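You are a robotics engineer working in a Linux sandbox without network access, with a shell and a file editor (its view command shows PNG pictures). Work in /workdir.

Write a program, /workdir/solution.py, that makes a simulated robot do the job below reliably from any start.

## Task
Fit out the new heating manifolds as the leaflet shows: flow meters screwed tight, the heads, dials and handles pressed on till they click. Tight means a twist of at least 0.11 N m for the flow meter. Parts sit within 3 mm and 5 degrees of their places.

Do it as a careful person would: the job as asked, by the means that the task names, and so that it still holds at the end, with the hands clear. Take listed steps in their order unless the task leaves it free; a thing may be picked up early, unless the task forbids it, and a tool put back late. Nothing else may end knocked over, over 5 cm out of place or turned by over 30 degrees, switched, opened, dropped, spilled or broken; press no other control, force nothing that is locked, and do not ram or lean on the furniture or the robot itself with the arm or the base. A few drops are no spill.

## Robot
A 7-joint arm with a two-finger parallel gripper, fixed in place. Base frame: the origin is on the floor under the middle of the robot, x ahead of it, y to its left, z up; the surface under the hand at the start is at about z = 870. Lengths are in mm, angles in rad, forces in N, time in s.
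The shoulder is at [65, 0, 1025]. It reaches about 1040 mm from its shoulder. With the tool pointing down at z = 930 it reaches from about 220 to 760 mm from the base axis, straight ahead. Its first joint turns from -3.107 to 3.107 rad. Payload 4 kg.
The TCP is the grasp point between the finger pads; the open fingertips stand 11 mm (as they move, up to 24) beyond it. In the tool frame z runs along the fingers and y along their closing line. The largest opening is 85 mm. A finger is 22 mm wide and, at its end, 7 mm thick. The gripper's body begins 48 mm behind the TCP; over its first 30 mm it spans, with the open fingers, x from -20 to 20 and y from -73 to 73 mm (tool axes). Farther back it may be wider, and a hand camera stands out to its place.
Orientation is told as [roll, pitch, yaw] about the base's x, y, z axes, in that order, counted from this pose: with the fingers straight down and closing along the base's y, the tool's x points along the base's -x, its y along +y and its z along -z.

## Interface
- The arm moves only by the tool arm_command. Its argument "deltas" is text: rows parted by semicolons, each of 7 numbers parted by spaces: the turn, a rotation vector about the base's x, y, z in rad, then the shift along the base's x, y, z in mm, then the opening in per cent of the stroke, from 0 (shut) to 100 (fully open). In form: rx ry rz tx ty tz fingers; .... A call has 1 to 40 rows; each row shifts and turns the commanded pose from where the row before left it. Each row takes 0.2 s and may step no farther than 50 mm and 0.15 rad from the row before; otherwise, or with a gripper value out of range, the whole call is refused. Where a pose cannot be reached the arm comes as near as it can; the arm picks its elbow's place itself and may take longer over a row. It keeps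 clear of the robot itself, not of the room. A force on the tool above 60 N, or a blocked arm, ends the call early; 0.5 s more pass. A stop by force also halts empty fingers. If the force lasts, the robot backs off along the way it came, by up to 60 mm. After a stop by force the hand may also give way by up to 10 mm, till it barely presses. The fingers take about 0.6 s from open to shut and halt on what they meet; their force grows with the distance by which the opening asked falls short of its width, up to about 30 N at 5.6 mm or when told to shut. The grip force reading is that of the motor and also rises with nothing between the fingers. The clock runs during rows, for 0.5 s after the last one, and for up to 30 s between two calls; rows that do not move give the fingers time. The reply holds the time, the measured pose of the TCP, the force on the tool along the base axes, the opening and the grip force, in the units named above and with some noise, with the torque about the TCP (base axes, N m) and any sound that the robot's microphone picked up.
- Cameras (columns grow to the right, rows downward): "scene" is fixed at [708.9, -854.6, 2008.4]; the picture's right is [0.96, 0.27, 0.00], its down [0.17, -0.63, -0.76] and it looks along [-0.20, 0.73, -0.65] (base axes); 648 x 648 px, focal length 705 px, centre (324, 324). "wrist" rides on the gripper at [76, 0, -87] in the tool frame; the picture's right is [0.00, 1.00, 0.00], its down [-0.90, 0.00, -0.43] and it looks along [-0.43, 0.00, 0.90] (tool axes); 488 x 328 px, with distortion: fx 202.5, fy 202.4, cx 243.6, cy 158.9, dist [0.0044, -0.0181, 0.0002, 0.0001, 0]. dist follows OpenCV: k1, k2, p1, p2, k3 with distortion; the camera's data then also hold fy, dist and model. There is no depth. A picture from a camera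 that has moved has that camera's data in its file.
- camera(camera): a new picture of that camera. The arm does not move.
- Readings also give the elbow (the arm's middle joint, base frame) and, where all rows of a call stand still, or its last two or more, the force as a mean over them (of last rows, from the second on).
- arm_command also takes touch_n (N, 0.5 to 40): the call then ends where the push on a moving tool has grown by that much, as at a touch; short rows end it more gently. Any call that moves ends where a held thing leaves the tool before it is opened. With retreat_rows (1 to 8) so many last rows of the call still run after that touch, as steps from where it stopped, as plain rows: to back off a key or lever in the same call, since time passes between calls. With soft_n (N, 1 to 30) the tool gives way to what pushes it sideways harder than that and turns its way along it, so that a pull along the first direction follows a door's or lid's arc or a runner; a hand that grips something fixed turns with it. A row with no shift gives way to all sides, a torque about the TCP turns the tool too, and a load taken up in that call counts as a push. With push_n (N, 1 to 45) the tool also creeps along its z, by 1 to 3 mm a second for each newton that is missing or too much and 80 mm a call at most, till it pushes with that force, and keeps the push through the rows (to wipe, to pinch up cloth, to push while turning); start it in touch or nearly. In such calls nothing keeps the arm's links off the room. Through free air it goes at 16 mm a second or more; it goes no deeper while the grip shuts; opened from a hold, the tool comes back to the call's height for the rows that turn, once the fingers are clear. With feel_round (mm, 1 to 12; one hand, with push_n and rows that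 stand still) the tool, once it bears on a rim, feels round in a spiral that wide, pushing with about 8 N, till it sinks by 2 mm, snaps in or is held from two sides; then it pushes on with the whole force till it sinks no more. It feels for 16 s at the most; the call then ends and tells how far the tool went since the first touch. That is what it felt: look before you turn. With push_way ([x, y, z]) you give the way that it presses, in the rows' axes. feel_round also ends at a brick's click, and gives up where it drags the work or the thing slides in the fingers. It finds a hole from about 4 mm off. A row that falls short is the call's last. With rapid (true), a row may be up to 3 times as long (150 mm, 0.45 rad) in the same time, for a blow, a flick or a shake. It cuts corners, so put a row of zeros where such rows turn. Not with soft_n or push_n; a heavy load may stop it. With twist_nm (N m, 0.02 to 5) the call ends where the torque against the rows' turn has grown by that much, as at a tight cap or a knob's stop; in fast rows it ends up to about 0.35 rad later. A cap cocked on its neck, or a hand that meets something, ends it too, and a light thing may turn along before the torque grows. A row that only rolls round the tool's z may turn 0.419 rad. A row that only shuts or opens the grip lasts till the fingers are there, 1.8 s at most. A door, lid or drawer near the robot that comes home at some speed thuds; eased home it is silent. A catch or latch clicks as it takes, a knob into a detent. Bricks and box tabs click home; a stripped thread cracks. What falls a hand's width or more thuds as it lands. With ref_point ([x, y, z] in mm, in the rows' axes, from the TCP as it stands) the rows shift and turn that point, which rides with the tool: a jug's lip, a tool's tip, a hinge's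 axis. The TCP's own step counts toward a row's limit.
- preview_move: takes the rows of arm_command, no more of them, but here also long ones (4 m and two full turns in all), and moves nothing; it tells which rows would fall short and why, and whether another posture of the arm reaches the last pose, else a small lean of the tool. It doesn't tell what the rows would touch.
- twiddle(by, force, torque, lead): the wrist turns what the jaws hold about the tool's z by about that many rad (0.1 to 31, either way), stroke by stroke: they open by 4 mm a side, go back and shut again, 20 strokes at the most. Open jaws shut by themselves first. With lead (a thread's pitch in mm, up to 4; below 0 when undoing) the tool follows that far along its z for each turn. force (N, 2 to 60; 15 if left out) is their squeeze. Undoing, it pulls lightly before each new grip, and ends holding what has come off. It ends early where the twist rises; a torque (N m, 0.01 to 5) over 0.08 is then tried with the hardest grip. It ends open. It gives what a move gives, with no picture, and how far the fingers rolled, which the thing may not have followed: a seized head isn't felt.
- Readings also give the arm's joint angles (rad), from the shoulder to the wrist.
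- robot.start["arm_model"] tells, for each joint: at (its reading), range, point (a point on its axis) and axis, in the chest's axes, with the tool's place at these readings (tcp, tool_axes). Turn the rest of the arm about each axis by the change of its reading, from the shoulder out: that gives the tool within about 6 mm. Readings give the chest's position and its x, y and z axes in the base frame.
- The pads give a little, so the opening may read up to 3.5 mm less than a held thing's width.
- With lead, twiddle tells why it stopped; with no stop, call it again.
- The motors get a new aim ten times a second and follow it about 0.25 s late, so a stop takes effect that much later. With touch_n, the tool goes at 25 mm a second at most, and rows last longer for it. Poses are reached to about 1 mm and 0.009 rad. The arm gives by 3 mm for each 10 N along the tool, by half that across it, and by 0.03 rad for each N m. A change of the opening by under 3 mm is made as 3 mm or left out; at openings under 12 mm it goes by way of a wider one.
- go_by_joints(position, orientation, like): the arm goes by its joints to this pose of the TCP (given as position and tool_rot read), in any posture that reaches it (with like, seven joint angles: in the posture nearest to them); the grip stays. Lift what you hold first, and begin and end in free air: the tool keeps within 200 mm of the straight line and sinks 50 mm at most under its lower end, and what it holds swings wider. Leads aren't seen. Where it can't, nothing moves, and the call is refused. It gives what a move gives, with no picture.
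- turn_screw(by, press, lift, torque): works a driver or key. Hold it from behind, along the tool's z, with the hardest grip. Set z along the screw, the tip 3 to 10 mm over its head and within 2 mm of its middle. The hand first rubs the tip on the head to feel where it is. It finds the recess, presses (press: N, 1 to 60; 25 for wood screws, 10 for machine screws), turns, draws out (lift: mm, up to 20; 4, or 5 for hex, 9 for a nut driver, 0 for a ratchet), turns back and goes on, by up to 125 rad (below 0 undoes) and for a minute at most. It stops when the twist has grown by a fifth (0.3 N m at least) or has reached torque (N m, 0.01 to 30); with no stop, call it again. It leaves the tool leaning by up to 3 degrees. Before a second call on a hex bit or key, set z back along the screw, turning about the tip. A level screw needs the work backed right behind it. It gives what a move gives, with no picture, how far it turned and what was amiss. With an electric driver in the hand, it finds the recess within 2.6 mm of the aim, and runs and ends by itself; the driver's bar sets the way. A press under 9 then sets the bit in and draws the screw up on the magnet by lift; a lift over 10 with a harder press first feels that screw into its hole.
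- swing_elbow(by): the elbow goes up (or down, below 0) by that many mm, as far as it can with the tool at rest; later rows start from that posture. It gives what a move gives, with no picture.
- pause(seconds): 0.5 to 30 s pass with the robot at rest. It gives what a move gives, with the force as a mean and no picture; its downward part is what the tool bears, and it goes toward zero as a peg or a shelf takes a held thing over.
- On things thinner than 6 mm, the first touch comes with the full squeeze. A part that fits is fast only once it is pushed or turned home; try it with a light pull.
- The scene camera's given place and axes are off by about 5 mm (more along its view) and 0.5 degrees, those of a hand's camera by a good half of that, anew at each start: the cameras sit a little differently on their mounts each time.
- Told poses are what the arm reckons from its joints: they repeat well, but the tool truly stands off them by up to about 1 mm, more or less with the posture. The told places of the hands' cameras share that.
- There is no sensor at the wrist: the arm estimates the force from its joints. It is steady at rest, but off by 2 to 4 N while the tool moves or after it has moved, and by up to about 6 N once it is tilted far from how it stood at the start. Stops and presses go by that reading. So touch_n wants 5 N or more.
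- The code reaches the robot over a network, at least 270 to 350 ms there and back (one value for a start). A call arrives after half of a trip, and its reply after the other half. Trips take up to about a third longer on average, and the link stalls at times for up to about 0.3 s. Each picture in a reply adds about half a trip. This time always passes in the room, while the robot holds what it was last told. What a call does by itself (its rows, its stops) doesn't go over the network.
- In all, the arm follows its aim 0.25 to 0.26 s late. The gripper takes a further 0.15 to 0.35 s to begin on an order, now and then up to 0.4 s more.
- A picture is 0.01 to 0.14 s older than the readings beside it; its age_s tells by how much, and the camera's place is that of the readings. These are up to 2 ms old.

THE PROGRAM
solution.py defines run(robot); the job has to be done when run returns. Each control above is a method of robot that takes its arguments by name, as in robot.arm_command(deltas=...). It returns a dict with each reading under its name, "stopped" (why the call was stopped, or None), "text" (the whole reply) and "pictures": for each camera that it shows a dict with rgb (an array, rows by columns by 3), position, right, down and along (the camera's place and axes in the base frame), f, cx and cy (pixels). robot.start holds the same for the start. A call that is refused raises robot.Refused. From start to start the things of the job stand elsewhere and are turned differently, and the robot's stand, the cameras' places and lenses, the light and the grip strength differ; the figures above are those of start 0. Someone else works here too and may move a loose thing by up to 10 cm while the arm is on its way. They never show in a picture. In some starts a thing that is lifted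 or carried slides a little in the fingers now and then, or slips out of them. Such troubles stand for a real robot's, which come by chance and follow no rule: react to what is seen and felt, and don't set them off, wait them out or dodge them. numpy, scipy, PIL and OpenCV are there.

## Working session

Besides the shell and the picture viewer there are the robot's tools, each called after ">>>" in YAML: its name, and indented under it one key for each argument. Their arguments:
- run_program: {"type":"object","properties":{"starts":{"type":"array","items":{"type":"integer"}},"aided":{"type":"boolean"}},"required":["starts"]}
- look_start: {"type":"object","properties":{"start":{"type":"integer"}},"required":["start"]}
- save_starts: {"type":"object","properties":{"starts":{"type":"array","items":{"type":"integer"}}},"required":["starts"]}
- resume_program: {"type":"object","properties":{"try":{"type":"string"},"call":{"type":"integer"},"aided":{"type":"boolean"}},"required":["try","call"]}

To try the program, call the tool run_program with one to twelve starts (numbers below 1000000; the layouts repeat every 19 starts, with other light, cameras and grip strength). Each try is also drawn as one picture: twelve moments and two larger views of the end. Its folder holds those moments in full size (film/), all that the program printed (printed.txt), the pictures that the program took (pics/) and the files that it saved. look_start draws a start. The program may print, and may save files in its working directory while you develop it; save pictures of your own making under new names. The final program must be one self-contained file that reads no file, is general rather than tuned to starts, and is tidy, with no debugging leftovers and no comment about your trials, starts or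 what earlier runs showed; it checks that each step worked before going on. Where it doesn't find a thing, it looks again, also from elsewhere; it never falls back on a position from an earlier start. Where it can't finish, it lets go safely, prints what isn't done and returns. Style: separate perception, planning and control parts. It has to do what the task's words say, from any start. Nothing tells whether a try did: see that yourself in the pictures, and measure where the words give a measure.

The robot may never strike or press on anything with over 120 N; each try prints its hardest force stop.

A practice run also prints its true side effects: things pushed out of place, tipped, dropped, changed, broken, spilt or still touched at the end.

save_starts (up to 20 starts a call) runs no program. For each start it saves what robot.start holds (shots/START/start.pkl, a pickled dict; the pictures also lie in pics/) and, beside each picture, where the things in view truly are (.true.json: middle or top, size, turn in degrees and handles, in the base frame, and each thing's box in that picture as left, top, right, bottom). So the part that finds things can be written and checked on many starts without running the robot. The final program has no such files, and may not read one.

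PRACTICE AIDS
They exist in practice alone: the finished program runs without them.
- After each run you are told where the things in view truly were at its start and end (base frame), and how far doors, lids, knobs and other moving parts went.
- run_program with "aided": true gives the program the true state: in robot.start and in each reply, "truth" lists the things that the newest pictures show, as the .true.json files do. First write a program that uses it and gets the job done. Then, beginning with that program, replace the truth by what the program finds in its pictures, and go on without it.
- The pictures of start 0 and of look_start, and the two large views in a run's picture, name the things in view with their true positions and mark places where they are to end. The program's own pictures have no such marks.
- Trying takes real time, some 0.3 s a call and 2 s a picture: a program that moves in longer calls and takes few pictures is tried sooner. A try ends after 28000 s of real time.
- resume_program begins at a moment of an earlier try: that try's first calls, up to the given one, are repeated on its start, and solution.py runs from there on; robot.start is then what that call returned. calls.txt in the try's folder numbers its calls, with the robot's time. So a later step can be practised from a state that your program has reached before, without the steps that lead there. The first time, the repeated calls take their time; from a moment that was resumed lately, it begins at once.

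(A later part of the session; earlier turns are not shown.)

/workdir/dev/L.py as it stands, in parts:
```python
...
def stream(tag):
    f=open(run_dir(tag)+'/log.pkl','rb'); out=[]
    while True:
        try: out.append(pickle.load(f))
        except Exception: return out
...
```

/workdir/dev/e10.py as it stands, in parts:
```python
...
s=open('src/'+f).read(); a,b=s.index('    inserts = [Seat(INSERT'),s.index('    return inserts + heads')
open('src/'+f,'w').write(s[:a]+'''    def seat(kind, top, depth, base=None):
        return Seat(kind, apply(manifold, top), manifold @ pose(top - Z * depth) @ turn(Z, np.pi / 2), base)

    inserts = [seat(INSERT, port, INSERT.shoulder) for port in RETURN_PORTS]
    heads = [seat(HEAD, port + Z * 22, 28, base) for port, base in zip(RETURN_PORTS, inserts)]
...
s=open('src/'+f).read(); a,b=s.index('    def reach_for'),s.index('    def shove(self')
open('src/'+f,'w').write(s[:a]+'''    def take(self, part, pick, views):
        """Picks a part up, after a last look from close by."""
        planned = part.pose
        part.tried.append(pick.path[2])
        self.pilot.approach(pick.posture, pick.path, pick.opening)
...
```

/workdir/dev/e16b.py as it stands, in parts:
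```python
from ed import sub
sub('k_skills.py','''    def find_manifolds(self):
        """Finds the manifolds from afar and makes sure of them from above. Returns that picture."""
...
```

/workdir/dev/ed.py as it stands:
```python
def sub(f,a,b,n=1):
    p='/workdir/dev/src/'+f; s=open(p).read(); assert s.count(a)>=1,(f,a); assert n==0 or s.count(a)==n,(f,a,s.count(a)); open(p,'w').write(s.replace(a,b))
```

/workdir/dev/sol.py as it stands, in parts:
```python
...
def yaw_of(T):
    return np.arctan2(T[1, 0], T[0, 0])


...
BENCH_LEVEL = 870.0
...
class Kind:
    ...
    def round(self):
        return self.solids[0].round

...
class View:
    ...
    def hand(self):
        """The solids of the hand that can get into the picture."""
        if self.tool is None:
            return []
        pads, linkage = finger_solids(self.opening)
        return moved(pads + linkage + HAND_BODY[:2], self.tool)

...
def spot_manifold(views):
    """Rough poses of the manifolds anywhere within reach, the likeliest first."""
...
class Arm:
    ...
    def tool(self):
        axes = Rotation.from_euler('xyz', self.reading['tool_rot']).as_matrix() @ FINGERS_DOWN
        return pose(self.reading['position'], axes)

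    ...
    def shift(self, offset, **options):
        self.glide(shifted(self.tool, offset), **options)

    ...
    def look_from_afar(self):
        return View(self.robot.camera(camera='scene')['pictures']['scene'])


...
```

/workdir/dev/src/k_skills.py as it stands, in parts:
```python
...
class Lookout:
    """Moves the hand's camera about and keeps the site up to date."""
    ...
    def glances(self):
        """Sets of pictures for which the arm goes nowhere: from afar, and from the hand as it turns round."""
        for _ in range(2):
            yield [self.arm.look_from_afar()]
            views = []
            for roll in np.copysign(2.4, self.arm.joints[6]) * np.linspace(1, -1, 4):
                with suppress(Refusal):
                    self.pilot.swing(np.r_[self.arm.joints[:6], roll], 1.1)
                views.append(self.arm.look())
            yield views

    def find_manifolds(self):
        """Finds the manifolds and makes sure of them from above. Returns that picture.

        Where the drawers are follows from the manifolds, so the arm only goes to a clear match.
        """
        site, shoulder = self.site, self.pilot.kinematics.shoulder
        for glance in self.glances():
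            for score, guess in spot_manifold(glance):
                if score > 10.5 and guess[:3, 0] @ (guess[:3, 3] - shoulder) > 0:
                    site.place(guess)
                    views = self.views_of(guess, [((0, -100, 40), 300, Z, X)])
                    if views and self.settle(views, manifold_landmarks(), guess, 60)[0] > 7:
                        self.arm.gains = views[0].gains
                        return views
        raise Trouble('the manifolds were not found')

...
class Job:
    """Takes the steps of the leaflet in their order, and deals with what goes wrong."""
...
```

>>> run_program:
  starts: [6162,72,6,6042,258,5,17,10]
  aided: true

```text
start 6162: the program ran to its end; ended at 90 s after 35 calls; force stops 0; side effects: none; picture: runs/052_start6162/film.png
truly, at the start (base frame, mm): valve insert middle [526.0, -254.0, 888.0], turned 46.0 degrees; valve insert middle [580.0, -390.0, 888.0], turned 77.0 degrees; valve insert middle [506.0, -452.0, 888.0], turned 2.0 degrees; valve insert middle [692.0, -113.0, 888.0], turned 125.0 degrees; flow meter middle [533.0, -332.0, 883.0], turned -57.0 degrees; valve head middle [34.0, -685.0, 890.0], turned 176.0 degrees; flow meter middle [593.0, 7.0, 883.0], turned -67.0 degrees; valve head middle [227.0, -735.0, 890.0], turned -58.0 degrees; flow meter middle [674.0, -210.0, 883.0], turned -172.0 degrees; valve head middle [-10.0, -586.0, 890.0], turned -164.0 degrees; flow meter middle [400.0, -493.0, 883.0], turned 115.0 degrees; valve head middle [222.0, -585.0, 890.0], turned -19.0 degrees; dial thermometer middle [658.0, -52.0, 886.0], turned -6.0 degrees; wing handle middle [121.0, -698.0, 878.0], turned 47.0 degrees; dial thermometer middle [492.0,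 -147.0, 895.0], turned 165.0 degrees; wing handle middle [84.0, -531.0, 878.0], turned -29.0 degrees
truly, at the end (base frame, mm): valve insert middle [526.0, -254.0, 888.0], turned 46.0 degrees; valve insert middle [580.0, -390.0, 888.0], turned 77.0 degrees; valve insert middle [506.0, -452.0, 888.0], turned 2.0 degrees; valve insert middle [692.0, -113.0, 888.0], turned 125.0 degrees; flow meter middle [533.0, -332.0, 883.0], turned -57.0 degrees; valve head middle [34.0, -685.0, 890.0], turned 176.0 degrees; flow meter middle [593.0, 7.0, 883.0], turned -67.0 degrees; valve head middle [227.0, -735.0, 890.0], turned -58.0 degrees; flow meter middle [674.0, -210.0, 883.0], turned -172.0 degrees; valve head middle [-10.0, -586.0, 890.0], turned -164.0 degrees; dial thermometer middle [658.0, -52.0, 886.0], turned -6.0 degrees; wing handle middle [121.0, -698.0, 878.0], turned 47.0 degrees; dial thermometer middle [492.0, -147.0, 895.0], turned 165.0 degrees; bronze cupboard knob middle [817.0, -334.0, 1144.0], turned -126.0 degrees; bronze cupboard knob middle [851.0, -295.0, 1144.0], turned -125.0 degrees; nickel bars drawer middle [761.0, -435.0, 1063.0], slid to 0.0 (shut 0.0, open 160.0)
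truly, parts that move: nickel bars drawer slides from 0 (shut) to 160 (open) mm: 0 at the start, 0 to 0 on the way, 0 at the end
0 [(4.6, [46.0, 162.0], 1.4), (4.4, [292.0, 102.0], -1.8), (4.3, [106.0, 192.0], 1.0)] [0.0]
1 [(11.8, [394.0, -294.0], -0.8), (7.6, [280.0, -378.0], 2.2), (6.7, [772.0, 402.0], -0.3)] [0.0, 0.0, 0.0, 0.0]
M [ 394.3 -290.6] [1. 1. 1.]
All parts are fitted.

start 72: the program ran to its end; ended at 88 s after 35 calls; force stops 0; side effects: none; picture: runs/052_start72/film.png
truly, at the start (base frame, mm): valve insert middle [383.0, 403.0, 888.0], turned 81.0 degrees; valve insert middle [692.0, 145.0, 888.0], turned 55.0 degrees; valve insert middle [396.0, 451.0, 888.0], turned -138.0 degrees; valve insert middle [390.0, 188.0, 888.0], turned 119.0 degrees; flow meter middle [590.0, 321.0, 883.0], turned -79.0 degrees; valve head middle [485.0, -398.0, 890.0], turned -15.0 degrees; flow meter middle [464.0, 434.0, 883.0], turned -111.0 degrees; valve head middle [678.0, -85.0, 890.0], turned 13.0 degrees; flow meter middle [544.0, 421.0, 883.0], turned -156.0 degrees; valve head middle [455.0, -523.0, 890.0], turned 123.0 degrees; flow meter middle [588.0, 192.0, 883.0], turned 125.0 degrees; valve head middle [596.0, -121.0, 890.0], turned 6.0 degrees; dial thermometer middle [380.0, 302.0, 883.0], turned -98.0 degrees; wing handle middle [663.0, -201.0, 878.0], turned -18.0 degrees; dial thermometer middle [607.0, 249.0, 886.0], turned 5.0 degrees; wing handle middle [583.0, -476.0, 878.0], turned -70.0 degrees
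truly, at the end (base frame, mm): valve insert middle [383.0, 403.0, 888.0], turned 81.0 degrees; valve insert middle [692.0, 145.0, 888.0], turned 55.0 degrees; valve insert middle [396.0, 451.0, 888.0], turned -138.0 degrees; valve insert middle [390.0, 188.0, 888.0], turned 119.0 degrees; flow meter middle [590.0, 321.0, 883.0], turned -79.0 degrees; valve head middle [485.0, -398.0, 890.0], turned -15.0 degrees; flow meter middle [464.0, 434.0, 883.0], turned -111.0 degrees; valve head middle [678.0, -85.0, 890.0], turned 13.0 degrees; flow meter middle [544.0, 421.0, 883.0], turned -156.0 degrees; valve head middle [455.0, -523.0, 890.0], turned 123.0 degrees; flow meter middle [588.0, 192.0, 883.0], turned 125.0 degrees; valve head middle [596.0, -121.0, 890.0], turned 6.0 degrees; dial thermometer middle [380.0, 302.0, 883.0], turned -98.0 degrees; dial thermometer middle [607.0, 249.0, 886.0], turned 5.0 degrees; wing handle middle [583.0, -476.0, 878.0], turned -70.0 degrees; bronze cupboard knob middle [814.0, 341.0, 1144.0], turned -81.0 degrees
truly, parts that move: dowels drawer slides from 0 (shut) to 160 (open) mm: 0 at the start, 0 to 0 on the way, 0 at the end; blocks drawer slides from 0 (shut) to 160 (open) mm: 0 at the start, 0 to 0 on the way, 0 at the end
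0 [(4.8, [100.0, 234.0], -0.6), (4.7, [-14.0, 72.0], 2.6), (4.6, [160.0, 240.0], -0.8)] [0.0]
1 [(15.0, [484.0, 72.0], 0.0), (10.2, [484.0, -114.0], 3.1), (7.1, [184.0, 798.0], 0.5)] [0.0, 0.0, 0.0, 0.0]
M [484.1  73.6] [1. 1. 1.]
All parts are fitted.

start 6: the program ran to its end; ended at 92 s after 36 calls; force stops 0; side effects: none; picture: runs/052_start6/film.png
truly, at the start (base frame, mm): valve insert middle [526.0, -254.0, 888.0], turned 46.0 degrees; valve insert middle [580.0, -390.0, 888.0], turned 77.0 degrees; valve insert middle [506.0, -452.0, 888.0], turned 2.0 degrees; valve insert middle [692.0, -113.0, 888.0], turned 125.0 degrees; flow meter middle [533.0, -332.0, 883.0], turned -57.0 degrees; valve head middle [34.0, -685.0, 890.0], turned 176.0 degrees; flow meter middle [593.0, 7.0, 883.0], turned -67.0 degrees; valve head middle [227.0, -735.0, 890.0], turned -58.0 degrees; flow meter middle [674.0, -210.0, 883.0], turned -172.0 degrees; valve head middle [-10.0, -586.0, 890.0], turned -164.0 degrees; flow meter middle [400.0, -493.0, 883.0], turned 115.0 degrees; valve head middle [222.0, -585.0, 890.0], turned -19.0 degrees; dial thermometer middle [658.0, -52.0, 886.0], turned -6.0 degrees; wing handle middle [121.0, -698.0, 878.0], turned 47.0 degrees; dial thermometer middle [492.0, -147.0, 895.0], turned 165.0 degrees; wing handle middle [84.0, -531.0, 878.0], turned -29.0 degrees
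truly, at the end (base frame, mm): valve insert middle [526.0, -254.0, 888.0], turned 46.0 degrees; valve insert middle [580.0, -390.0, 888.0], turned 77.0 degrees; valve insert middle [506.0, -452.0, 888.0], turned 2.0 degrees; valve insert middle [692.0, -113.0, 888.0], turned 125.0 degrees; flow meter middle [533.0, -332.0, 883.0], turned -57.0 degrees; valve head middle [34.0, -685.0, 890.0], turned 176.0 degrees; flow meter middle [593.0, 7.0, 883.0], turned -67.0 degrees; valve head middle [227.0, -735.0, 890.0], turned -58.0 degrees; flow meter middle [674.0, -210.0, 883.0], turned -172.0 degrees; valve head middle [-10.0, -586.0, 890.0], turned -164.0 degrees; dial thermometer middle [658.0, -52.0, 886.0], turned -6.0 degrees; wing handle middle [121.0, -698.0, 878.0], turned 47.0 degrees; dial thermometer middle [492.0, -147.0, 895.0], turned 165.0 degrees; bronze cupboard knob middle [817.0, -334.0, 1144.0], turned -126.0 degrees; bronze cupboard knob middle [851.0, -295.0, 1144.0], turned -125.0 degrees; nickel bars drawer middle [761.0, -435.0, 1063.0], slid to 0.0 (shut 0.0, open 160.0)
truly, parts that move: nickel bars drawer slides from 0 (shut) to 160 (open) mm: 0 at the start, 0 to 0 on the way, 0 at the end
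0 [(11.1, [394.0, -288.0], -0.8), (7.1, [256.0, -420.0], 2.3), (5.5, [418.0, -348.0], -1.1)] [0.0]
1 [(9.4, [400.0, -282.0], -0.8), (7.5, [484.0, -198.0], 2.4), (6.9, [394.0, -258.0], -1.3)] [0.0, 0.0, 0.0, 0.0]
2 [(11.1, [394.0, -288.0], -0.8), (7.0, [256.0, -420.0], 2.3), (5.5, [412.0, -354.0], -1.1)] [0.0]
M [ 394.2 -290.8] [1. 1. 1.]
All parts are fitted.

start 6042: the program ran to its end; ended at 98 s after 38 calls; force stops 0; side effects: none; picture: runs/052_start6042/film.png
truly, at the start (base frame, mm): valve insert middle [292.0, 478.0, 888.0], turned 49.0 degrees; valve insert middle [146.0, 354.0, 888.0], turned -173.0 degrees; valve insert middle [-51.0, 535.0, 888.0], turned -155.0 degrees; valve insert middle [-30.0, 510.0, 881.0], turned 36.0 degrees; flow meter middle [238.0, 302.0, 895.0], turned 149.0 degrees; valve head middle [629.0, -11.0, 890.0], turned 9.0 degrees; flow meter middle [190.0, 396.0, 883.0], turned 149.0 degrees; valve head middle [600.0, 171.0, 890.0], turned 51.0 degrees; flow meter middle [226.0, 505.0, 883.0], turned 142.0 degrees; valve head middle [680.0, 77.0, 890.0], turned 174.0 degrees; flow meter middle [332.0, 425.0, 883.0], turned 19.0 degrees; valve head middle [511.0, 326.0, 890.0], turned -133.0 degrees; dial thermometer middle [11.0, 589.0, 886.0], turned -47.0 degrees; wing handle middle [703.0, -171.0, 878.0], turned 109.0 degrees; dial thermometer middle [102.0, 582.0, 886.0], turned -70.0 degrees; wing handle middle [786.0, 69.0, 878.0], turned -126.0 degrees
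truly, at the end (base frame, mm): valve insert middle [292.0, 478.0, 888.0], turned 49.0 degrees; valve insert middle [146.0, 354.0, 888.0], turned -173.0 degrees; valve insert middle [-51.0, 535.0, 888.0], turned -155.0 degrees; valve insert middle [-30.0, 510.0, 881.0], turned 36.0 degrees; flow meter middle [238.0, 302.0, 895.0], turned 149.0 degrees; valve head middle [629.0, -11.0, 890.0], turned 9.0 degrees; flow meter middle [190.0, 396.0, 883.0], turned 149.0 degrees; valve head middle [600.0, 171.0, 890.0], turned 51.0 degrees; flow meter middle [226.0, 505.0, 883.0], turned 142.0 degrees; valve head middle [680.0, 77.0, 890.0], turned 174.0 degrees; flow meter middle [332.0, 425.0, 883.0], turned 19.0 degrees; valve head middle [511.0, 326.0, 890.0], turned -133.0 degrees; dial thermometer middle [11.0, 589.0, 886.0], turned -47.0 degrees; wing handle middle [703.0, -171.0, 878.0], turned 109.0 degrees; dial thermometer middle [102.0, 582.0, 886.0], turned -70.0 degrees; wing handle middle [786.0, 69.0, 878.0], turned -126.0 degrees
0 [(6.8, [274.0, 282.0], 0.8), (6.5, [346.0, 894.0], 1.3), (6.4, [538.0, 834.0], -1.8)] [0.0]
1 [(15.6, [256.0, 288.0], 0.8), (10.2, [382.0, 150.0], -2.4), (7.2, [316.0, 138.0], -2.7)] [0.0, 0.0, 0.0, 0.0]
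M [256.1 287.7] [1. 1. 1.]
All parts are fitted.

start 258: the program ran to its end; ended at 92 s after 39 calls; force stops 0; side effects: none; picture: runs/052_start258/film.png
truly, at the start (base frame, mm): valve insert middle [564.0, 354.0, 888.0], turned 17.0 degrees; valve insert middle [333.0, 255.0, 888.0], turned 64.0 degrees; valve insert middle [654.0, 193.0, 888.0], turned 21.0 degrees; valve insert middle [375.0, 600.0, 888.0], turned -149.0 degrees; flow meter middle [327.0, 399.0, 883.0], turned -96.0 degrees; valve head middle [472.0, -353.0, 890.0], turned -110.0 degrees; flow meter middle [324.0, 177.0, 886.0], turned -135.0 degrees; valve head middle [573.0, -318.0, 890.0], turned 101.0 degrees; flow meter middle [591.0, 154.0, 883.0], turned 98.0 degrees; valve head middle [424.0, -210.0, 890.0], turned 111.0 degrees; flow meter middle [321.0, 326.0, 883.0], turned -97.0 degrees; valve head middle [573.0, -107.0, 890.0], turned 85.0 degrees; dial thermometer middle [636.0, 373.0, 886.0], turned 143.0 degrees; wing handle middle [398.0, -335.0, 878.0], turned 90.0 degrees; dial thermometer middle [434.0, 167.0, 898.0], turned 56.0 degrees; wing handle middle [430.0, -457.0, 878.0], turned -157.0 degrees
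truly, at the end (base frame, mm): valve insert middle [564.0, 354.0, 888.0], turned 17.0 degrees; valve insert middle [333.0, 255.0, 888.0], turned 64.0 degrees; valve insert middle [654.0, 193.0, 888.0], turned 21.0 degrees; valve insert middle [375.0, 600.0, 888.0], turned -149.0 degrees; flow meter middle [327.0, 399.0, 883.0], turned -96.0 degrees; valve head middle [472.0, -353.0, 890.0], turned -110.0 degrees; flow meter middle [324.0, 177.0, 886.0], turned -135.0 degrees; valve head middle [573.0, -318.0, 890.0], turned 101.0 degrees; flow meter middle [591.0, 154.0, 883.0], turned 98.0 degrees; valve head middle [424.0, -210.0, 890.0], turned 111.0 degrees; flow meter middle [321.0, 326.0, 883.0], turned -97.0 degrees; valve head middle [573.0, -107.0, 890.0], turned 85.0 degrees; dial thermometer middle [636.0, 373.0, 886.0], turned 143.0 degrees; wing handle middle [398.0, -335.0, 878.0], turned 90.0 degrees; dial thermometer middle [434.0, 167.0, 898.0], turned 56.0 degrees; nickel bars drawer middle [796.0, 331.0, 1063.0], slid to 0.0 (shut 0.0, open 160.0)
truly, parts that move: nickel bars drawer slides from 0 (shut) to 160 (open) mm: 0 at the start, 0 to 0 on the way, 0 at the end
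0 [(15.2, [436.0, 174.0], 0.0), (7.7, [436.0, -12.0], 3.1), (6.6, [442.0, 54.0], -3.0)] [0.45]
1 [(18.2, [436.0, 174.0], 0.0), (11.6, [430.0, -18.0], 3.1), (6.7, [484.0, 186.0], -0.6)] [0.0, 0.0, 0.0, 0.0]
M [434.  172.9] [1. 1. 1.]
All parts are fitted.

start 5: the program ran to its end; ended at 89 s after 36 calls; force stops 0; side effects: none; picture: runs/052_start5/film.png
truly, at the start (base frame, mm): valve insert middle [678.0, 156.0, 888.0], turned 159.0 degrees; valve insert middle [529.0, 288.0, 888.0], turned 153.0 degrees; valve insert middle [711.0, 319.0, 888.0], turned -17.0 degrees; valve insert middle [580.0, 305.0, 888.0], turned -31.0 degrees; flow meter middle [377.0, 365.0, 883.0], turned -79.0 degrees; valve head middle [653.0, 50.0, 890.0], turned 169.0 degrees; flow meter middle [375.0, 133.0, 883.0], turned -93.0 degrees; valve head middle [676.0, -172.0, 890.0], turned 87.0 degrees; flow meter middle [489.0, 205.0, 895.0], turned 64.0 degrees; valve head middle [548.0, -230.0, 890.0], turned -76.0 degrees; flow meter middle [617.0, 496.0, 883.0], turned -70.0 degrees; valve head middle [725.0, -290.0, 890.0], turned -1.0 degrees; dial thermometer middle [533.0, 529.0, 890.0], turned 5.0 degrees; wing handle middle [532.0, -363.0, 878.0], turned 48.0 degrees; dial thermometer middle [428.0, 568.0, 886.0], turned 28.0 degrees; wing handle middle [468.0, -275.0, 878.0], turned -33.0 degrees
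truly, at the end (base frame, mm): valve insert middle [678.0, 156.0, 888.0], turned 159.0 degrees; valve insert middle [529.0, 288.0, 888.0], turned 153.0 degrees; valve insert middle [711.0, 319.0, 888.0], turned -17.0 degrees; valve insert middle [580.0, 305.0, 888.0], turned -31.0 degrees; flow meter middle [377.0, 365.0, 883.0], turned -79.0 degrees; valve head middle [653.0, 50.0, 890.0], turned 169.0 degrees; flow meter middle [375.0, 133.0, 883.0], turned -93.0 degrees; valve head middle [676.0, -172.0, 890.0], turned 87.0 degrees; flow meter middle [489.0, 205.0, 895.0], turned 64.0 degrees; valve head middle [548.0, -230.0, 890.0], turned -76.0 degrees; flow meter middle [617.0, 496.0, 883.0], turned -70.0 degrees; valve head middle [725.0, -290.0, 890.0], turned -1.0 degrees; dial thermometer middle [533.0, 529.0, 890.0], turned 5.0 degrees; wing handle middle [532.0, -363.0, 878.0], turned 48.0 degrees; dial thermometer middle [428.0, 568.0, 886.0], turned 28.0 degrees; wing handle middle [468.0, -275.0, 878.0], turned -33.0 degrees
0 [(14.6, [490.0, 186.0], 0.0), (9.3, [490.0, -6.0], 3.1), (7.1, [496.0, 114.0], -3.0)] [0.0]
1 [(16.5, [484.0, 174.0], 0.0), (7.0, [454.0, 168.0], -0.5), (6.9, [508.0, 198.0], 0.5)] [0.0, 0.0, 0.0, 0.0]
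M [483.5 172. ] [1. 1. 1.]
All parts are fitted.

start 17: the program ran to its end; ended at 91 s after 37 calls; force stops 0; side effects: none; picture: runs/052_start17/film.png
truly, at the start (base frame, mm): valve insert middle [667.0, -49.0, 888.0], turned -31.0 degrees; valve insert middle [384.0, 49.0, 888.0], turned -124.0 degrees; valve insert middle [376.0, 145.0, 888.0], turned -126.0 degrees; valve insert middle [712.0, 55.0, 888.0], turned -145.0 degrees; flow meter middle [478.0, -12.0, 895.0], turned -101.0 degrees; valve head middle [384.0, -356.0, 890.0], turned 115.0 degrees; flow meter middle [601.0, -85.0, 883.0], turned -99.0 degrees; valve head middle [650.0, -264.0, 890.0], turned -147.0 degrees; flow meter middle [595.0, 2.0, 883.0], turned -54.0 degrees; valve head middle [487.0, -565.0, 890.0], turned -12.0 degrees; flow meter middle [548.0, 322.0, 883.0], turned 7.0 degrees; valve head middle [531.0, -371.0, 890.0], turned 72.0 degrees; dial thermometer middle [663.0, 158.0, 886.0], turned -150.0 degrees; wing handle middle [583.0, -525.0, 878.0], turned 58.0 degrees; dial thermometer middle [390.0, 364.0, 886.0], turned -97.0 degrees; wing handle middle [422.0, -494.0, 878.0], turned 174.0 degrees
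truly, at the end (base frame, mm): valve insert middle [667.0, -49.0, 888.0], turned -31.0 degrees; valve insert middle [384.0, 49.0, 888.0], turned -124.0 degrees; valve insert middle [376.0, 145.0, 888.0], turned -126.0 degrees; valve insert middle [712.0, 55.0, 888.0], turned -145.0 degrees; flow meter middle [478.0, -12.0, 895.0], turned -101.0 degrees; valve head middle [384.0, -356.0, 890.0], turned 115.0 degrees; flow meter middle [601.0, -85.0, 883.0], turned -99.0 degrees; valve head middle [650.0, -264.0, 890.0], turned -147.0 degrees; flow meter middle [595.0, 2.0, 883.0], turned -54.0 degrees; valve head middle [487.0, -565.0, 890.0], turned -12.0 degrees; flow meter middle [548.0, 322.0, 883.0], turned 7.0 degrees; valve head middle [531.0, -371.0, 890.0], turned 72.0 degrees; dial thermometer middle [663.0, 158.0, 886.0], turned -150.0 degrees; wing handle middle [583.0, -525.0, 878.0], turned 58.0 degrees; dial thermometer middle [390.0, 364.0, 886.0], turned -97.0 degrees; wing handle middle [422.0, -494.0, 878.0], turned 174.0 degrees
0 [(14.3, [478.0, -18.0], 0.0), (9.1, [478.0, -210.0], 3.1), (8.2, [244.0, 696.0], -2.9)] [0.0]
1 [(14.8, [484.0, -30.0], 0.0), (7.5, [478.0, -222.0], 3.1), (6.8, [466.0, -6.0], -0.5)] [0.0, 0.0, 0.0, 0.0]
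M [483.3 -26.7] [1. 1. 1.]
All parts are fitted.

start 10: the program ran to its end; ended at 96 s after 38 calls; force stops 0; side effects: none; picture: runs/052_start10/film.png
truly, at the start (base frame, mm): valve insert middle [561.0, 203.0, 888.0], turned -97.0 degrees; valve insert middle [545.0, 305.0, 888.0], turned 87.0 degrees; valve insert middle [289.0, 295.0, 888.0], turned -17.0 degrees; valve insert middle [519.0, 208.0, 888.0], turned 100.0 degrees; flow meter middle [503.0, 459.0, 883.0], turned 110.0 degrees; valve head middle [424.0, -200.0, 890.0], turned 117.0 degrees; flow meter middle [423.0, 540.0, 883.0], turned 178.0 degrees; valve head middle [520.0, 16.0, 890.0], turned 88.0 degrees; flow meter middle [457.0, 226.0, 895.0], turned -94.0 degrees; valve head middle [331.0, -287.0, 890.0], turned -56.0 degrees; flow meter middle [310.0, 533.0, 883.0], turned 177.0 degrees; valve head middle [465.0, -396.0, 890.0], turned 49.0 degrees; dial thermometer middle [433.0, 304.0, 883.0], turned 43.0 degrees; wing handle middle [613.0, -213.0, 878.0], turned 52.0 degrees; dial thermometer middle [529.0, 378.0, 886.0], turned 145.0 degrees; wing handle middle [323.0, -172.0, 878.0], turned 33.0 degrees
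truly, at the end (base frame, mm): valve insert middle [561.0, 203.0, 888.0], turned -97.0 degrees; valve insert middle [545.0, 305.0, 888.0], turned 87.0 degrees; valve insert middle [289.0, 295.0, 888.0], turned -17.0 degrees; valve insert middle [519.0, 208.0, 888.0], turned 100.0 degrees; flow meter middle [503.0, 459.0, 883.0], turned 110.0 degrees; valve head middle [424.0, -200.0, 890.0], turned 117.0 degrees; flow meter middle [423.0, 540.0, 883.0], turned 178.0 degrees; flow meter middle [457.0, 226.0, 895.0], turned -94.0 degrees; valve head middle [331.0, -287.0, 890.0], turned -56.0 degrees; flow meter middle [310.0, 533.0, 883.0], turned 177.0 degrees; valve head middle [465.0, -396.0, 890.0], turned 49.0 degrees; dial thermometer middle [433.0, 304.0, 883.0], turned 43.0 degrees; dial thermometer middle [529.0, 378.0, 886.0], turned 145.0 degrees; wing handle middle [323.0, -172.0, 878.0], turned 33.0 degrees; nickel bars drawer middle [746.0, 331.0, 1063.0], slid to 0.0 (shut 0.0, open 160.0); keys drawer middle [746.0, 331.0, 981.0], slid to -0.0 (shut 0.0, open 160.0)
truly, parts that move: nickel bars drawer slides from 0 (shut) to 160 (open) mm: 0 at the start, 0 to 0 on the way, 0 at the end; keys drawer slides from 0 (shut) to 160 (open) mm: -0 at the start, -0 to -0 on the way, -0 at the end
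0 [(15.1, [376.0, 168.0], 0.0), (9.8, [376.0, -18.0], 3.1), (7.0, [382.0, 96.0], -3.0)] [0.0]
1 [(16.3, [382.0, 174.0], 0.0), (10.5, [376.0, -18.0], 3.1), (6.9, [448.0, 168.0], -0.3)] [0.0, 0.0, 0.0, 0.0]
M [383.4 171.8] [1. 1. 1.]
All parts are fitted.
```

```bash
cd /workdir/dev; export OMP_NUM_THREADS=1; cat > e16c.py <<'E'
from ed import sub
sub('k_skills.py','''        """Sets of pictures for which the arm goes nowhere: from afar, and from the hand as it turns round."""
        for _ in range(2):
            yield [self.arm.look_from_afar()]
            views = []
''','''        """Sets of pictures, each with the score of a clear match: from afar, and all round the raised hand."""
        for height in (380, 450):
            yield [self.arm.look_from_afar()], 10.5
            self.arm.shift(Z * (BENCH_LEVEL + height - self.arm.tool[2, 3]), touch_n=15)
            views = []
''')
sub('k_skills.py','''            yield views

    def find_manifolds''','''            yield views, 9.0

    def find_manifolds''')
sub('k_skills.py','''        for glance in self.glances():
            for score, guess in spot_manifold(glance):
                if score > 10.5 and''','''        for glance, clear in self.glances():
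            for score, guess in spot_manifold(glance):
                if score > clear and''')
E
python e16c.py; cat > glance_test.py <<'E'
_glances=Lookout.glances
def _work(self):
    for i,(g,bar) in enumerate(_glances(self.lookout)):
        print(i,[(round(float(s),1),T[:2,3].round().tolist(),round(float(yaw_of(T)),1)) for s,T in spot_manifold(g)[:3]],[round(float(np.abs(np.log(v.gains)).max()),2) for v in g],round(self.arm.tool[2,3]))
Job.work=_work
E
python build.py glance_test.py rec.py; grep -n "^BENCH_LEVEL\|^DRAWERS\|^BENCH_DEPTH\|^HIGH_KNOBS" src/*.py
```

```text
src/b_models.py:47:BENCH_LEVEL = 870.0
src/b_models.py:49:BENCH_DEPTH = 376.0     # as far as the knobs of the drawers at its back
src/b_models.py:51:DRAWERS = box((DRAWER_FRONTS, 900), (-2000, 2000), (0, 900), 'any')
src/b_models.py:52:HIGH_KNOBS = box((BENCH_DEPTH, DRAWER_FRONTS), (-2000, 2000), (260, 900), 'any')
```

>>> run_program:
  starts: [6162,6,10,17]
  aided: true

```text
start 6162: the program ran to its end; ended at 59 s after 26 calls; force stops 0; side effects: none; picture: runs/053_start6162/film.png
truly, at the start (base frame, mm): valve insert middle [526.0, -254.0, 888.0], turned 46.0 degrees; valve insert middle [580.0, -390.0, 888.0], turned 77.0 degrees; valve insert middle [506.0, -452.0, 888.0], turned 2.0 degrees; valve insert middle [692.0, -113.0, 888.0], turned 125.0 degrees; flow meter middle [533.0, -332.0, 883.0], turned -57.0 degrees; valve head middle [34.0, -685.0, 890.0], turned 176.0 degrees; flow meter middle [593.0, 7.0, 883.0], turned -67.0 degrees; valve head middle [227.0, -735.0, 890.0], turned -58.0 degrees; flow meter middle [674.0, -210.0, 883.0], turned -172.0 degrees; valve head middle [-10.0, -586.0, 890.0], turned -164.0 degrees; flow meter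 middle [400.0, -493.0, 883.0], turned 115.0 degrees; valve head middle [222.0, -585.0, 890.0], turned -19.0 degrees; dial thermometer middle [658.0, -52.0, 886.0], turned -6.0 degrees; wing handle middle [121.0, -698.0, 878.0], turned 47.0 degrees; dial thermometer middle [492.0, -147.0, 895.0], turned 165.0 degrees; wing handle middle [84.0, -531.0, 878.0], turned -29.0 degrees
truly, at the end (base frame, mm): valve insert middle [526.0, -254.0, 888.0], turned 46.0 degrees; valve insert middle [580.0, -390.0, 888.0], turned 77.0 degrees; valve insert middle [506.0, -452.0, 888.0], turned 2.0 degrees; valve insert middle [692.0, -113.0, 888.0], turned 125.0 degrees; flow meter middle [533.0, -332.0, 883.0], turned -57.0 degrees; flow meter middle [593.0, 7.0, 883.0], turned -67.0 degrees; valve head middle [227.0, -735.0, 890.0], turned -58.0 degrees; flow meter middle [674.0, -210.0, 883.0], turned -172.0 degrees; flow meter middle [400.0, -493.0, 883.0], turned 115.0 degrees; dial thermometer middle [658.0, -52.0, 886.0], turned -6.0 degrees; dial thermometer middle [492.0, -147.0, 895.0], turned 165.0 degrees
0 [(4.6, [46.0, 162.0], 1.4), (4.4, [292.0, 102.0], -1.8), (4.3, [106.0, 192.0], 1.0)] [0.0] 1119
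1 [(14.1, [394.0, -294.0], -0.8), (9.1, [262.0, -426.0], 2.4), (8.1, [682.0, 408.0], 2.0)] [0.0, 0.0, 0.0, 0.0] 1249
2 [(4.6, [424.0, -258.0], -1.0), (4.5, [46.0, 162.0], 1.4), (4.4, [292.0, 102.0], -1.8)] [0.0] 1249
3 [(15.2, [394.0, -294.0], -0.8), (10.1, [262.0, -426.0], 2.4), (7.9, [826.0, 486.0], 0.4)] [0.0, 0.0, 0.0, 0.0] 1263
Not fitted: valve insert, valve insert, valve insert, valve insert, valve head, valve head, valve head, valve head, flow meter, flow meter, flow meter, flow meter, blue dial, red dial, blue handle, red handle.

start 6: the program ran to its end; ended at 59 s after 26 calls; force stops 0; side effects: none; picture: runs/053_start6/film.png
truly, at the start (base frame, mm): valve insert middle [526.0, -254.0, 888.0], turned 46.0 degrees; valve insert middle [580.0, -390.0, 888.0], turned 77.0 degrees; valve insert middle [506.0, -452.0, 888.0], turned 2.0 degrees; valve insert middle [692.0, -113.0, 888.0], turned 125.0 degrees; flow meter middle [533.0, -332.0, 883.0], turned -57.0 degrees; valve head middle [34.0, -685.0, 890.0], turned 176.0 degrees; flow meter middle [593.0, 7.0, 883.0], turned -67.0 degrees; valve head middle [227.0, -735.0, 890.0], turned -58.0 degrees; flow meter middle [674.0, -210.0, 883.0], turned -172.0 degrees; valve head middle [-10.0, -586.0, 890.0], turned -164.0 degrees; flow meter middle [400.0, -493.0, 883.0], turned 115.0 degrees; valve head middle [222.0, -585.0, 890.0], turned -19.0 degrees; dial thermometer middle [658.0, -52.0, 886.0], turned -6.0 degrees; wing handle middle [121.0, -698.0, 878.0], turned 47.0 degrees; dial thermometer middle [492.0, -147.0, 895.0], turned 165.0 degrees; wing handle middle [84.0, -531.0, 878.0], turned -29.0 degrees
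truly, at the end (base frame, mm): valve insert middle [526.0, -254.0, 888.0], turned 46.0 degrees; valve insert middle [580.0, -390.0, 888.0], turned 77.0 degrees; valve insert middle [506.0, -452.0, 888.0], turned 2.0 degrees; valve insert middle [692.0, -113.0, 888.0], turned 125.0 degrees; flow meter middle [533.0, -332.0, 883.0], turned -57.0 degrees; valve head middle [34.0, -685.0, 890.0], turned 176.0 degrees; flow meter middle [593.0, 7.0, 883.0], turned -67.0 degrees; valve head middle [227.0, -735.0, 890.0], turned -58.0 degrees; flow meter middle [674.0, -210.0, 883.0], turned -172.0 degrees; valve head middle [-10.0, -586.0, 890.0], turned -164.0 degrees; flow meter middle [400.0, -493.0, 883.0], turned 115.0 degrees; valve head middle [222.0, -585.0, 890.0], turned -19.0 degrees; dial thermometer middle [658.0, -52.0, 886.0], turned -6.0 degrees; wing handle middle [121.0, -698.0, 878.0], turned 47.0 degrees; dial thermometer middle [492.0, -147.0, 895.0], turned 165.0 degrees; wing handle middle [84.0, -531.0, 878.0], turned -29.0 degrees
0 [(11.1, [394.0, -288.0], -0.8), (7.1, [256.0, -420.0], 2.3), (5.5, [418.0, -348.0], -1.1)] [0.0] 1118
1 [(15.0, [400.0, -282.0], -0.8), (9.6, [268.0, -420.0], 2.4), (7.6, [352.0, -342.0], 2.5)] [0.0, 0.0, 0.0, 0.0] 1249
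2 [(6.7, [394.0, -288.0], -0.8), (5.7, [472.0, -192.0], 2.5), (4.8, [388.0, -258.0], -1.3)] [0.0] 1249
3 [(14.9, [394.0, -288.0], -0.8), (9.6, [268.0, -420.0], 2.4), (8.6, [346.0, -342.0], 2.4)] [0.0, 0.0, 0.0, 0.0] 1262
Not fitted: valve insert, valve insert, valve insert, valve insert, valve head, valve head, valve head, valve head, flow meter, flow meter, flow meter, flow meter, blue dial, red dial, blue handle, red handle.

start 10: the program ran to its end; ended at 58 s after 26 calls; force stops 0; side effects: none; picture: runs/053_start10/film.png
truly, at the start (base frame, mm): valve insert middle [561.0, 203.0, 888.0], turned -97.0 degrees; valve insert middle [545.0, 305.0, 888.0], turned 87.0 degrees; valve insert middle [289.0, 295.0, 888.0], turned -17.0 degrees; valve insert middle [519.0, 208.0, 888.0], turned 100.0 degrees; flow meter middle [503.0, 459.0, 883.0], turned 110.0 degrees; valve head middle [424.0, -200.0, 890.0], turned 117.0 degrees; flow meter middle [423.0, 540.0, 883.0], turned 178.0 degrees; valve head middle [520.0, 16.0, 890.0], turned 88.0 degrees; flow meter middle [457.0, 226.0, 895.0], turned -94.0 degrees; valve head middle [331.0, -287.0, 890.0], turned -56.0 degrees; flow meter middle [310.0, 533.0, 883.0], turned 177.0 degrees; valve head middle [465.0, -396.0, 890.0], turned 49.0 degrees; dial thermometer middle [433.0, 304.0, 883.0], turned 43.0 degrees; wing handle middle [613.0, -213.0, 878.0], turned 52.0 degrees; dial thermometer middle [529.0, 378.0, 886.0], turned 145.0 degrees; wing handle middle [323.0, -172.0, 878.0], turned 33.0 degrees
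truly, at the end (base frame, mm): valve insert middle [561.0, 203.0, 888.0], turned -97.0 degrees; valve insert middle [545.0, 305.0, 888.0], turned 87.0 degrees; valve insert middle [289.0, 295.0, 888.0], turned -17.0 degrees; valve insert middle [519.0, 208.0, 888.0], turned 100.0 degrees; flow meter middle [503.0, 459.0, 883.0], turned 110.0 degrees; valve head middle [424.0, -200.0, 890.0], turned 117.0 degrees; flow meter middle [423.0, 540.0, 883.0], turned 178.0 degrees; valve head middle [520.0, 16.0, 890.0], turned 88.0 degrees; flow meter middle [457.0, 226.0, 895.0], turned -94.0 degrees; valve head middle [331.0, -287.0, 890.0], turned -56.0 degrees; flow meter middle [310.0, 533.0, 883.0], turned 177.0 degrees; valve head middle [465.0, -396.0, 890.0], turned 49.0 degrees; dial thermometer middle [433.0, 304.0, 883.0], turned 43.0 degrees; wing handle middle [613.0, -213.0, 878.0], turned 52.0 degrees; dial thermometer middle [529.0, 378.0, 886.0], turned 145.0 degrees; wing handle middle [323.0, -172.0, 878.0], turned 33.0 degrees
0 [(15.1, [376.0, 168.0], 0.0), (9.8, [376.0, -18.0], 3.1), (7.0, [382.0, 96.0], -3.0)] [0.0] 1119
1 [(16.6, [382.0, 174.0], 0.0), (10.6, [376.0, -18.0], 3.1), (7.3, [370.0, 54.0], 3.0)] [0.0, 0.0, 0.0, 0.0] 1250
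2 [(15.1, [376.0, 168.0], 0.0), (9.8, [376.0, -18.0], 3.1), (6.9, [382.0, 102.0], -3.0)] [0.0] 1250
3 [(16.6, [382.0, 174.0], 0.0), (10.6, [376.0, -18.0], 3.1), (6.4, [436.0, -6.0], -2.9)] [0.0, 0.0, 0.0, 0.0] 1254
Not fitted: valve insert, valve insert, valve insert, valve insert, valve head, valve head, valve head, valve head, flow meter, flow meter, flow meter, flow meter, blue dial, red dial, blue handle, red handle.

start 17: the program ran to its end; ended at 55 s after 26 calls; force stops 0; side effects: none; picture: runs/053_start17/film.png
truly, at the start (base frame, mm): valve insert middle [667.0, -49.0, 888.0], turned -31.0 degrees; valve insert middle [384.0, 49.0, 888.0], turned -124.0 degrees; valve insert middle [376.0, 145.0, 888.0], turned -126.0 degrees; valve insert middle [712.0, 55.0, 888.0], turned -145.0 degrees; flow meter middle [478.0, -12.0, 895.0], turned -101.0 degrees; valve head middle [384.0, -356.0, 890.0], turned 115.0 degrees; flow meter middle [601.0, -85.0, 883.0], turned -99.0 degrees; valve head middle [650.0, -264.0, 890.0], turned -147.0 degrees; flow meter middle [595.0, 2.0, 883.0], turned -54.0 degrees; valve head middle [487.0, -565.0, 890.0], turned -12.0 degrees; flow meter middle [548.0, 322.0, 883.0], turned 7.0 degrees; valve head middle [531.0, -371.0, 890.0], turned 72.0 degrees; dial thermometer middle [663.0, 158.0, 886.0], turned -150.0 degrees; wing handle middle [583.0, -525.0, 878.0], turned 58.0 degrees; dial thermometer middle [390.0, 364.0, 886.0], turned -97.0 degrees; wing handle middle [422.0, -494.0, 878.0], turned 174.0 degrees
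truly, at the end (base frame, mm): valve insert middle [667.0, -49.0, 888.0], turned -31.0 degrees; valve insert middle [384.0, 49.0, 888.0], turned -124.0 degrees; valve insert middle [376.0, 145.0, 888.0], turned -126.0 degrees; valve insert middle [712.0, 55.0, 888.0], turned -145.0 degrees; flow meter middle [478.0, -12.0, 895.0], turned -101.0 degrees; valve head middle [384.0, -356.0, 890.0], turned 115.0 degrees; flow meter middle [601.0, -85.0, 883.0], turned -99.0 degrees; valve head middle [650.0, -264.0, 890.0], turned -147.0 degrees; flow meter middle [595.0, 2.0, 883.0], turned -54.0 degrees; valve head middle [487.0, -565.0, 890.0], turned -12.0 degrees; flow meter middle [548.0, 322.0, 883.0], turned 7.0 degrees; valve head middle [531.0, -371.0, 890.0], turned 72.0 degrees; dial thermometer middle [663.0, 158.0, 886.0], turned -150.0 degrees; wing handle middle [583.0, -525.0, 878.0], turned 58.0 degrees; dial thermometer middle [390.0, 364.0, 886.0], turned -97.0 degrees; wing handle middle [422.0, -494.0, 878.0], turned 174.0 degrees
0 [(14.3, [478.0, -18.0], 0.0), (9.1, [478.0, -210.0], 3.1), (8.2, [244.0, 696.0], -2.9)] [0.0] 1187
1 [(15.8, [490.0, -24.0], 0.0), (8.0, [484.0, -216.0], 3.1), (6.9, [208.0, 360.0], 0.4)] [0.0, 0.0, 0.0, 0.0] 1250
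2 [(14.5, [478.0, -18.0], 0.0), (9.3, [478.0, -210.0], 3.1), (8.0, [244.0, 828.0], -2.8)] [0.0] 1250
3 [(15.6, [484.0, -30.0], 0.0), (8.9, [184.0, 414.0], 0.3), (7.9, [484.0, -216.0], 3.1)] [0.0, 0.0, 0.0, 0.0] 1276
Not fitted: valve insert, valve insert, valve insert, valve insert, valve head, valve head, valve head, valve head, flow meter, flow meter, flow meter, flow meter, blue dial, red dial, blue handle, red handle.
```

```bash
cd /workdir/dev; export OMP_NUM_THREADS=1; cat > c9.py <<'E'
from L import *
for t in ('53_10','53_17'):
    it=stream(t)
    for n,(name,kw,r) in enumerate(it):
        if name in('arm_command','go_by_joints') and not isinstance(r,str) and (name=='arm_command' or n in (13,14,15)): print(n,name,r['position'],r['ft_force'],r['stopped'],np.round(r['joint angles'],2), kw.get('deltas','')[:70])
E
python c9.py
```

```text
2 arm_command [463.3, 91.3, 1250.3] [-0.1, 0.0, -1.1] None [-0.22  0.42 -0.94  0.8   0.39  2.05  2.65] 0.00000 0.00000 0.00000 0.00000 0.00000 26.18000 100.00000;0.00000 0.0
15 arm_command [463.2, 90.7, 1254.6] [0.5, -0.3, -0.4] None [-0.09  0.37 -0.62  0.78  0.25  2.05 -2.34] 0.00000 0.00000 0.00000 0.00000 0.00000 23.23333 100.00000;0.00000 0.0
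2 arm_command [221.9, -303.4, 1249.9] [-1.3, 1.8, -1.4] None [-0.78  0.12  0.37  1.07 -0.05  1.96 -2.  ] 0.00000 0.00000 0.00000 0.00000 0.00000 20.86667 100.00000;0.00000 0.0
15 arm_command [220.8, -302.9, 1277.4] [-0.3, 1.1, -0.2] None [-0.87  0.15  0.29  0.94 -0.04  2.06  2.4 ] 0.00000 0.00000 0.00000 0.00000 0.00000 23.36667 100.00000;0.00000 0.0
```

```bash
cd /workdir/dev; export OMP_NUM_THREADS=1; cat > e16d.py <<'E'
from ed import sub
sub('k_skills.py','''        """Sets of pictures, each with the score of a clear match: from afar, and all round the raised hand."""
        for height in (380, 450):
            yield [self.arm.look_from_afar()], 10.5
''','''        """Sets of pictures that need no knowledge of the bench: from afar, and all round the raised hand."""
        for height in (360, 300):
            yield [self.arm.look_from_afar()]
''')
sub('k_skills.py','yield views, 9.0','yield views')
sub('k_skills.py','for glance, clear in','for glance in')
sub('k_skills.py','score > clear and','score > 10.5 and')
E
python e16d.py; sed -n 75,110p rec.py | cut -c1-200; cat > cast_test.py <<'E'
# practice only: gives the hand's camera a strong cast, and blinds the scene camera
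class Cast:
    def __init__(s, r):
        s.r=r; s.start=r.start; s.Refused=r.Refused
        k=int(np.asarray(r.start['pictures']['wrist']['rgb'],np.int64).sum())%2
        s.g=[(0.72,1.08,1.38),(1.3,1.0,0.72)][k]; print('cast',s.g)
    def __getattr__(s,name):
        def f(**kw):
            r=getattr(s.r,name)(**kw)
            if name=='camera':
                p=r['pictures'][kw['camera']]
                p['rgb']=np.uint8(np.clip(np.asarray(p['rgb'])*np.array(s.g if kw['camera']=='wrist' else (0,0,0)),0,255).round())
            return r
        return f
_run1=run
def run(robot): _run1(Cast(robot))
E
python build.py rec.py cast_test.py; python - <<'E'
from PIL import Image; import numpy as np
a=np.array(Image.open('/workdir/runs/040_start258/pics/001_scene.png').convert('RGB')); print(a[140:150,440:470].mean((0,1)), a[60:80,630:640].mean((0,1)), a[480:500,100:160].mean((0,1)))
E
```

```text
        say('  inhand', 'same' if S is T else 'MOVED %s %s' % ((apply(S - T, kind.pivot) @ R).round(1), np.degrees(turn_between(T, S) @ R).round(0)), terr(kind, T, R)); return S
    def seat_check_(seat, views, site):
        snap('seat', seat=site.seats.index(seat), views=len(views)); r = sc(seat, views, site)
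        say('  seat', site.seats.index(seat), r, terr(seat.kind, seat.pose)); return r
    globals().update(fit_in_hand=fit_in_hand_, seated=seat_check_)
    return say
_run, _Job = run, Job
def run(robot):
    robot = Rec(robot); job = _Job(robot); say = instrument(job, robot)
    globals()['Job'] = lambda robot: job
    try: _run(robot)
    except Exception:
        say('CRASH', traceback.format_exc()); raise
    say('END cpu %.0f' % time.process_time(), job.undone())
[151.32333333 225.56       254.39666667] [167.86 241.48 251.28] [ 67.76166667  95.22083333 110.13333333]
```

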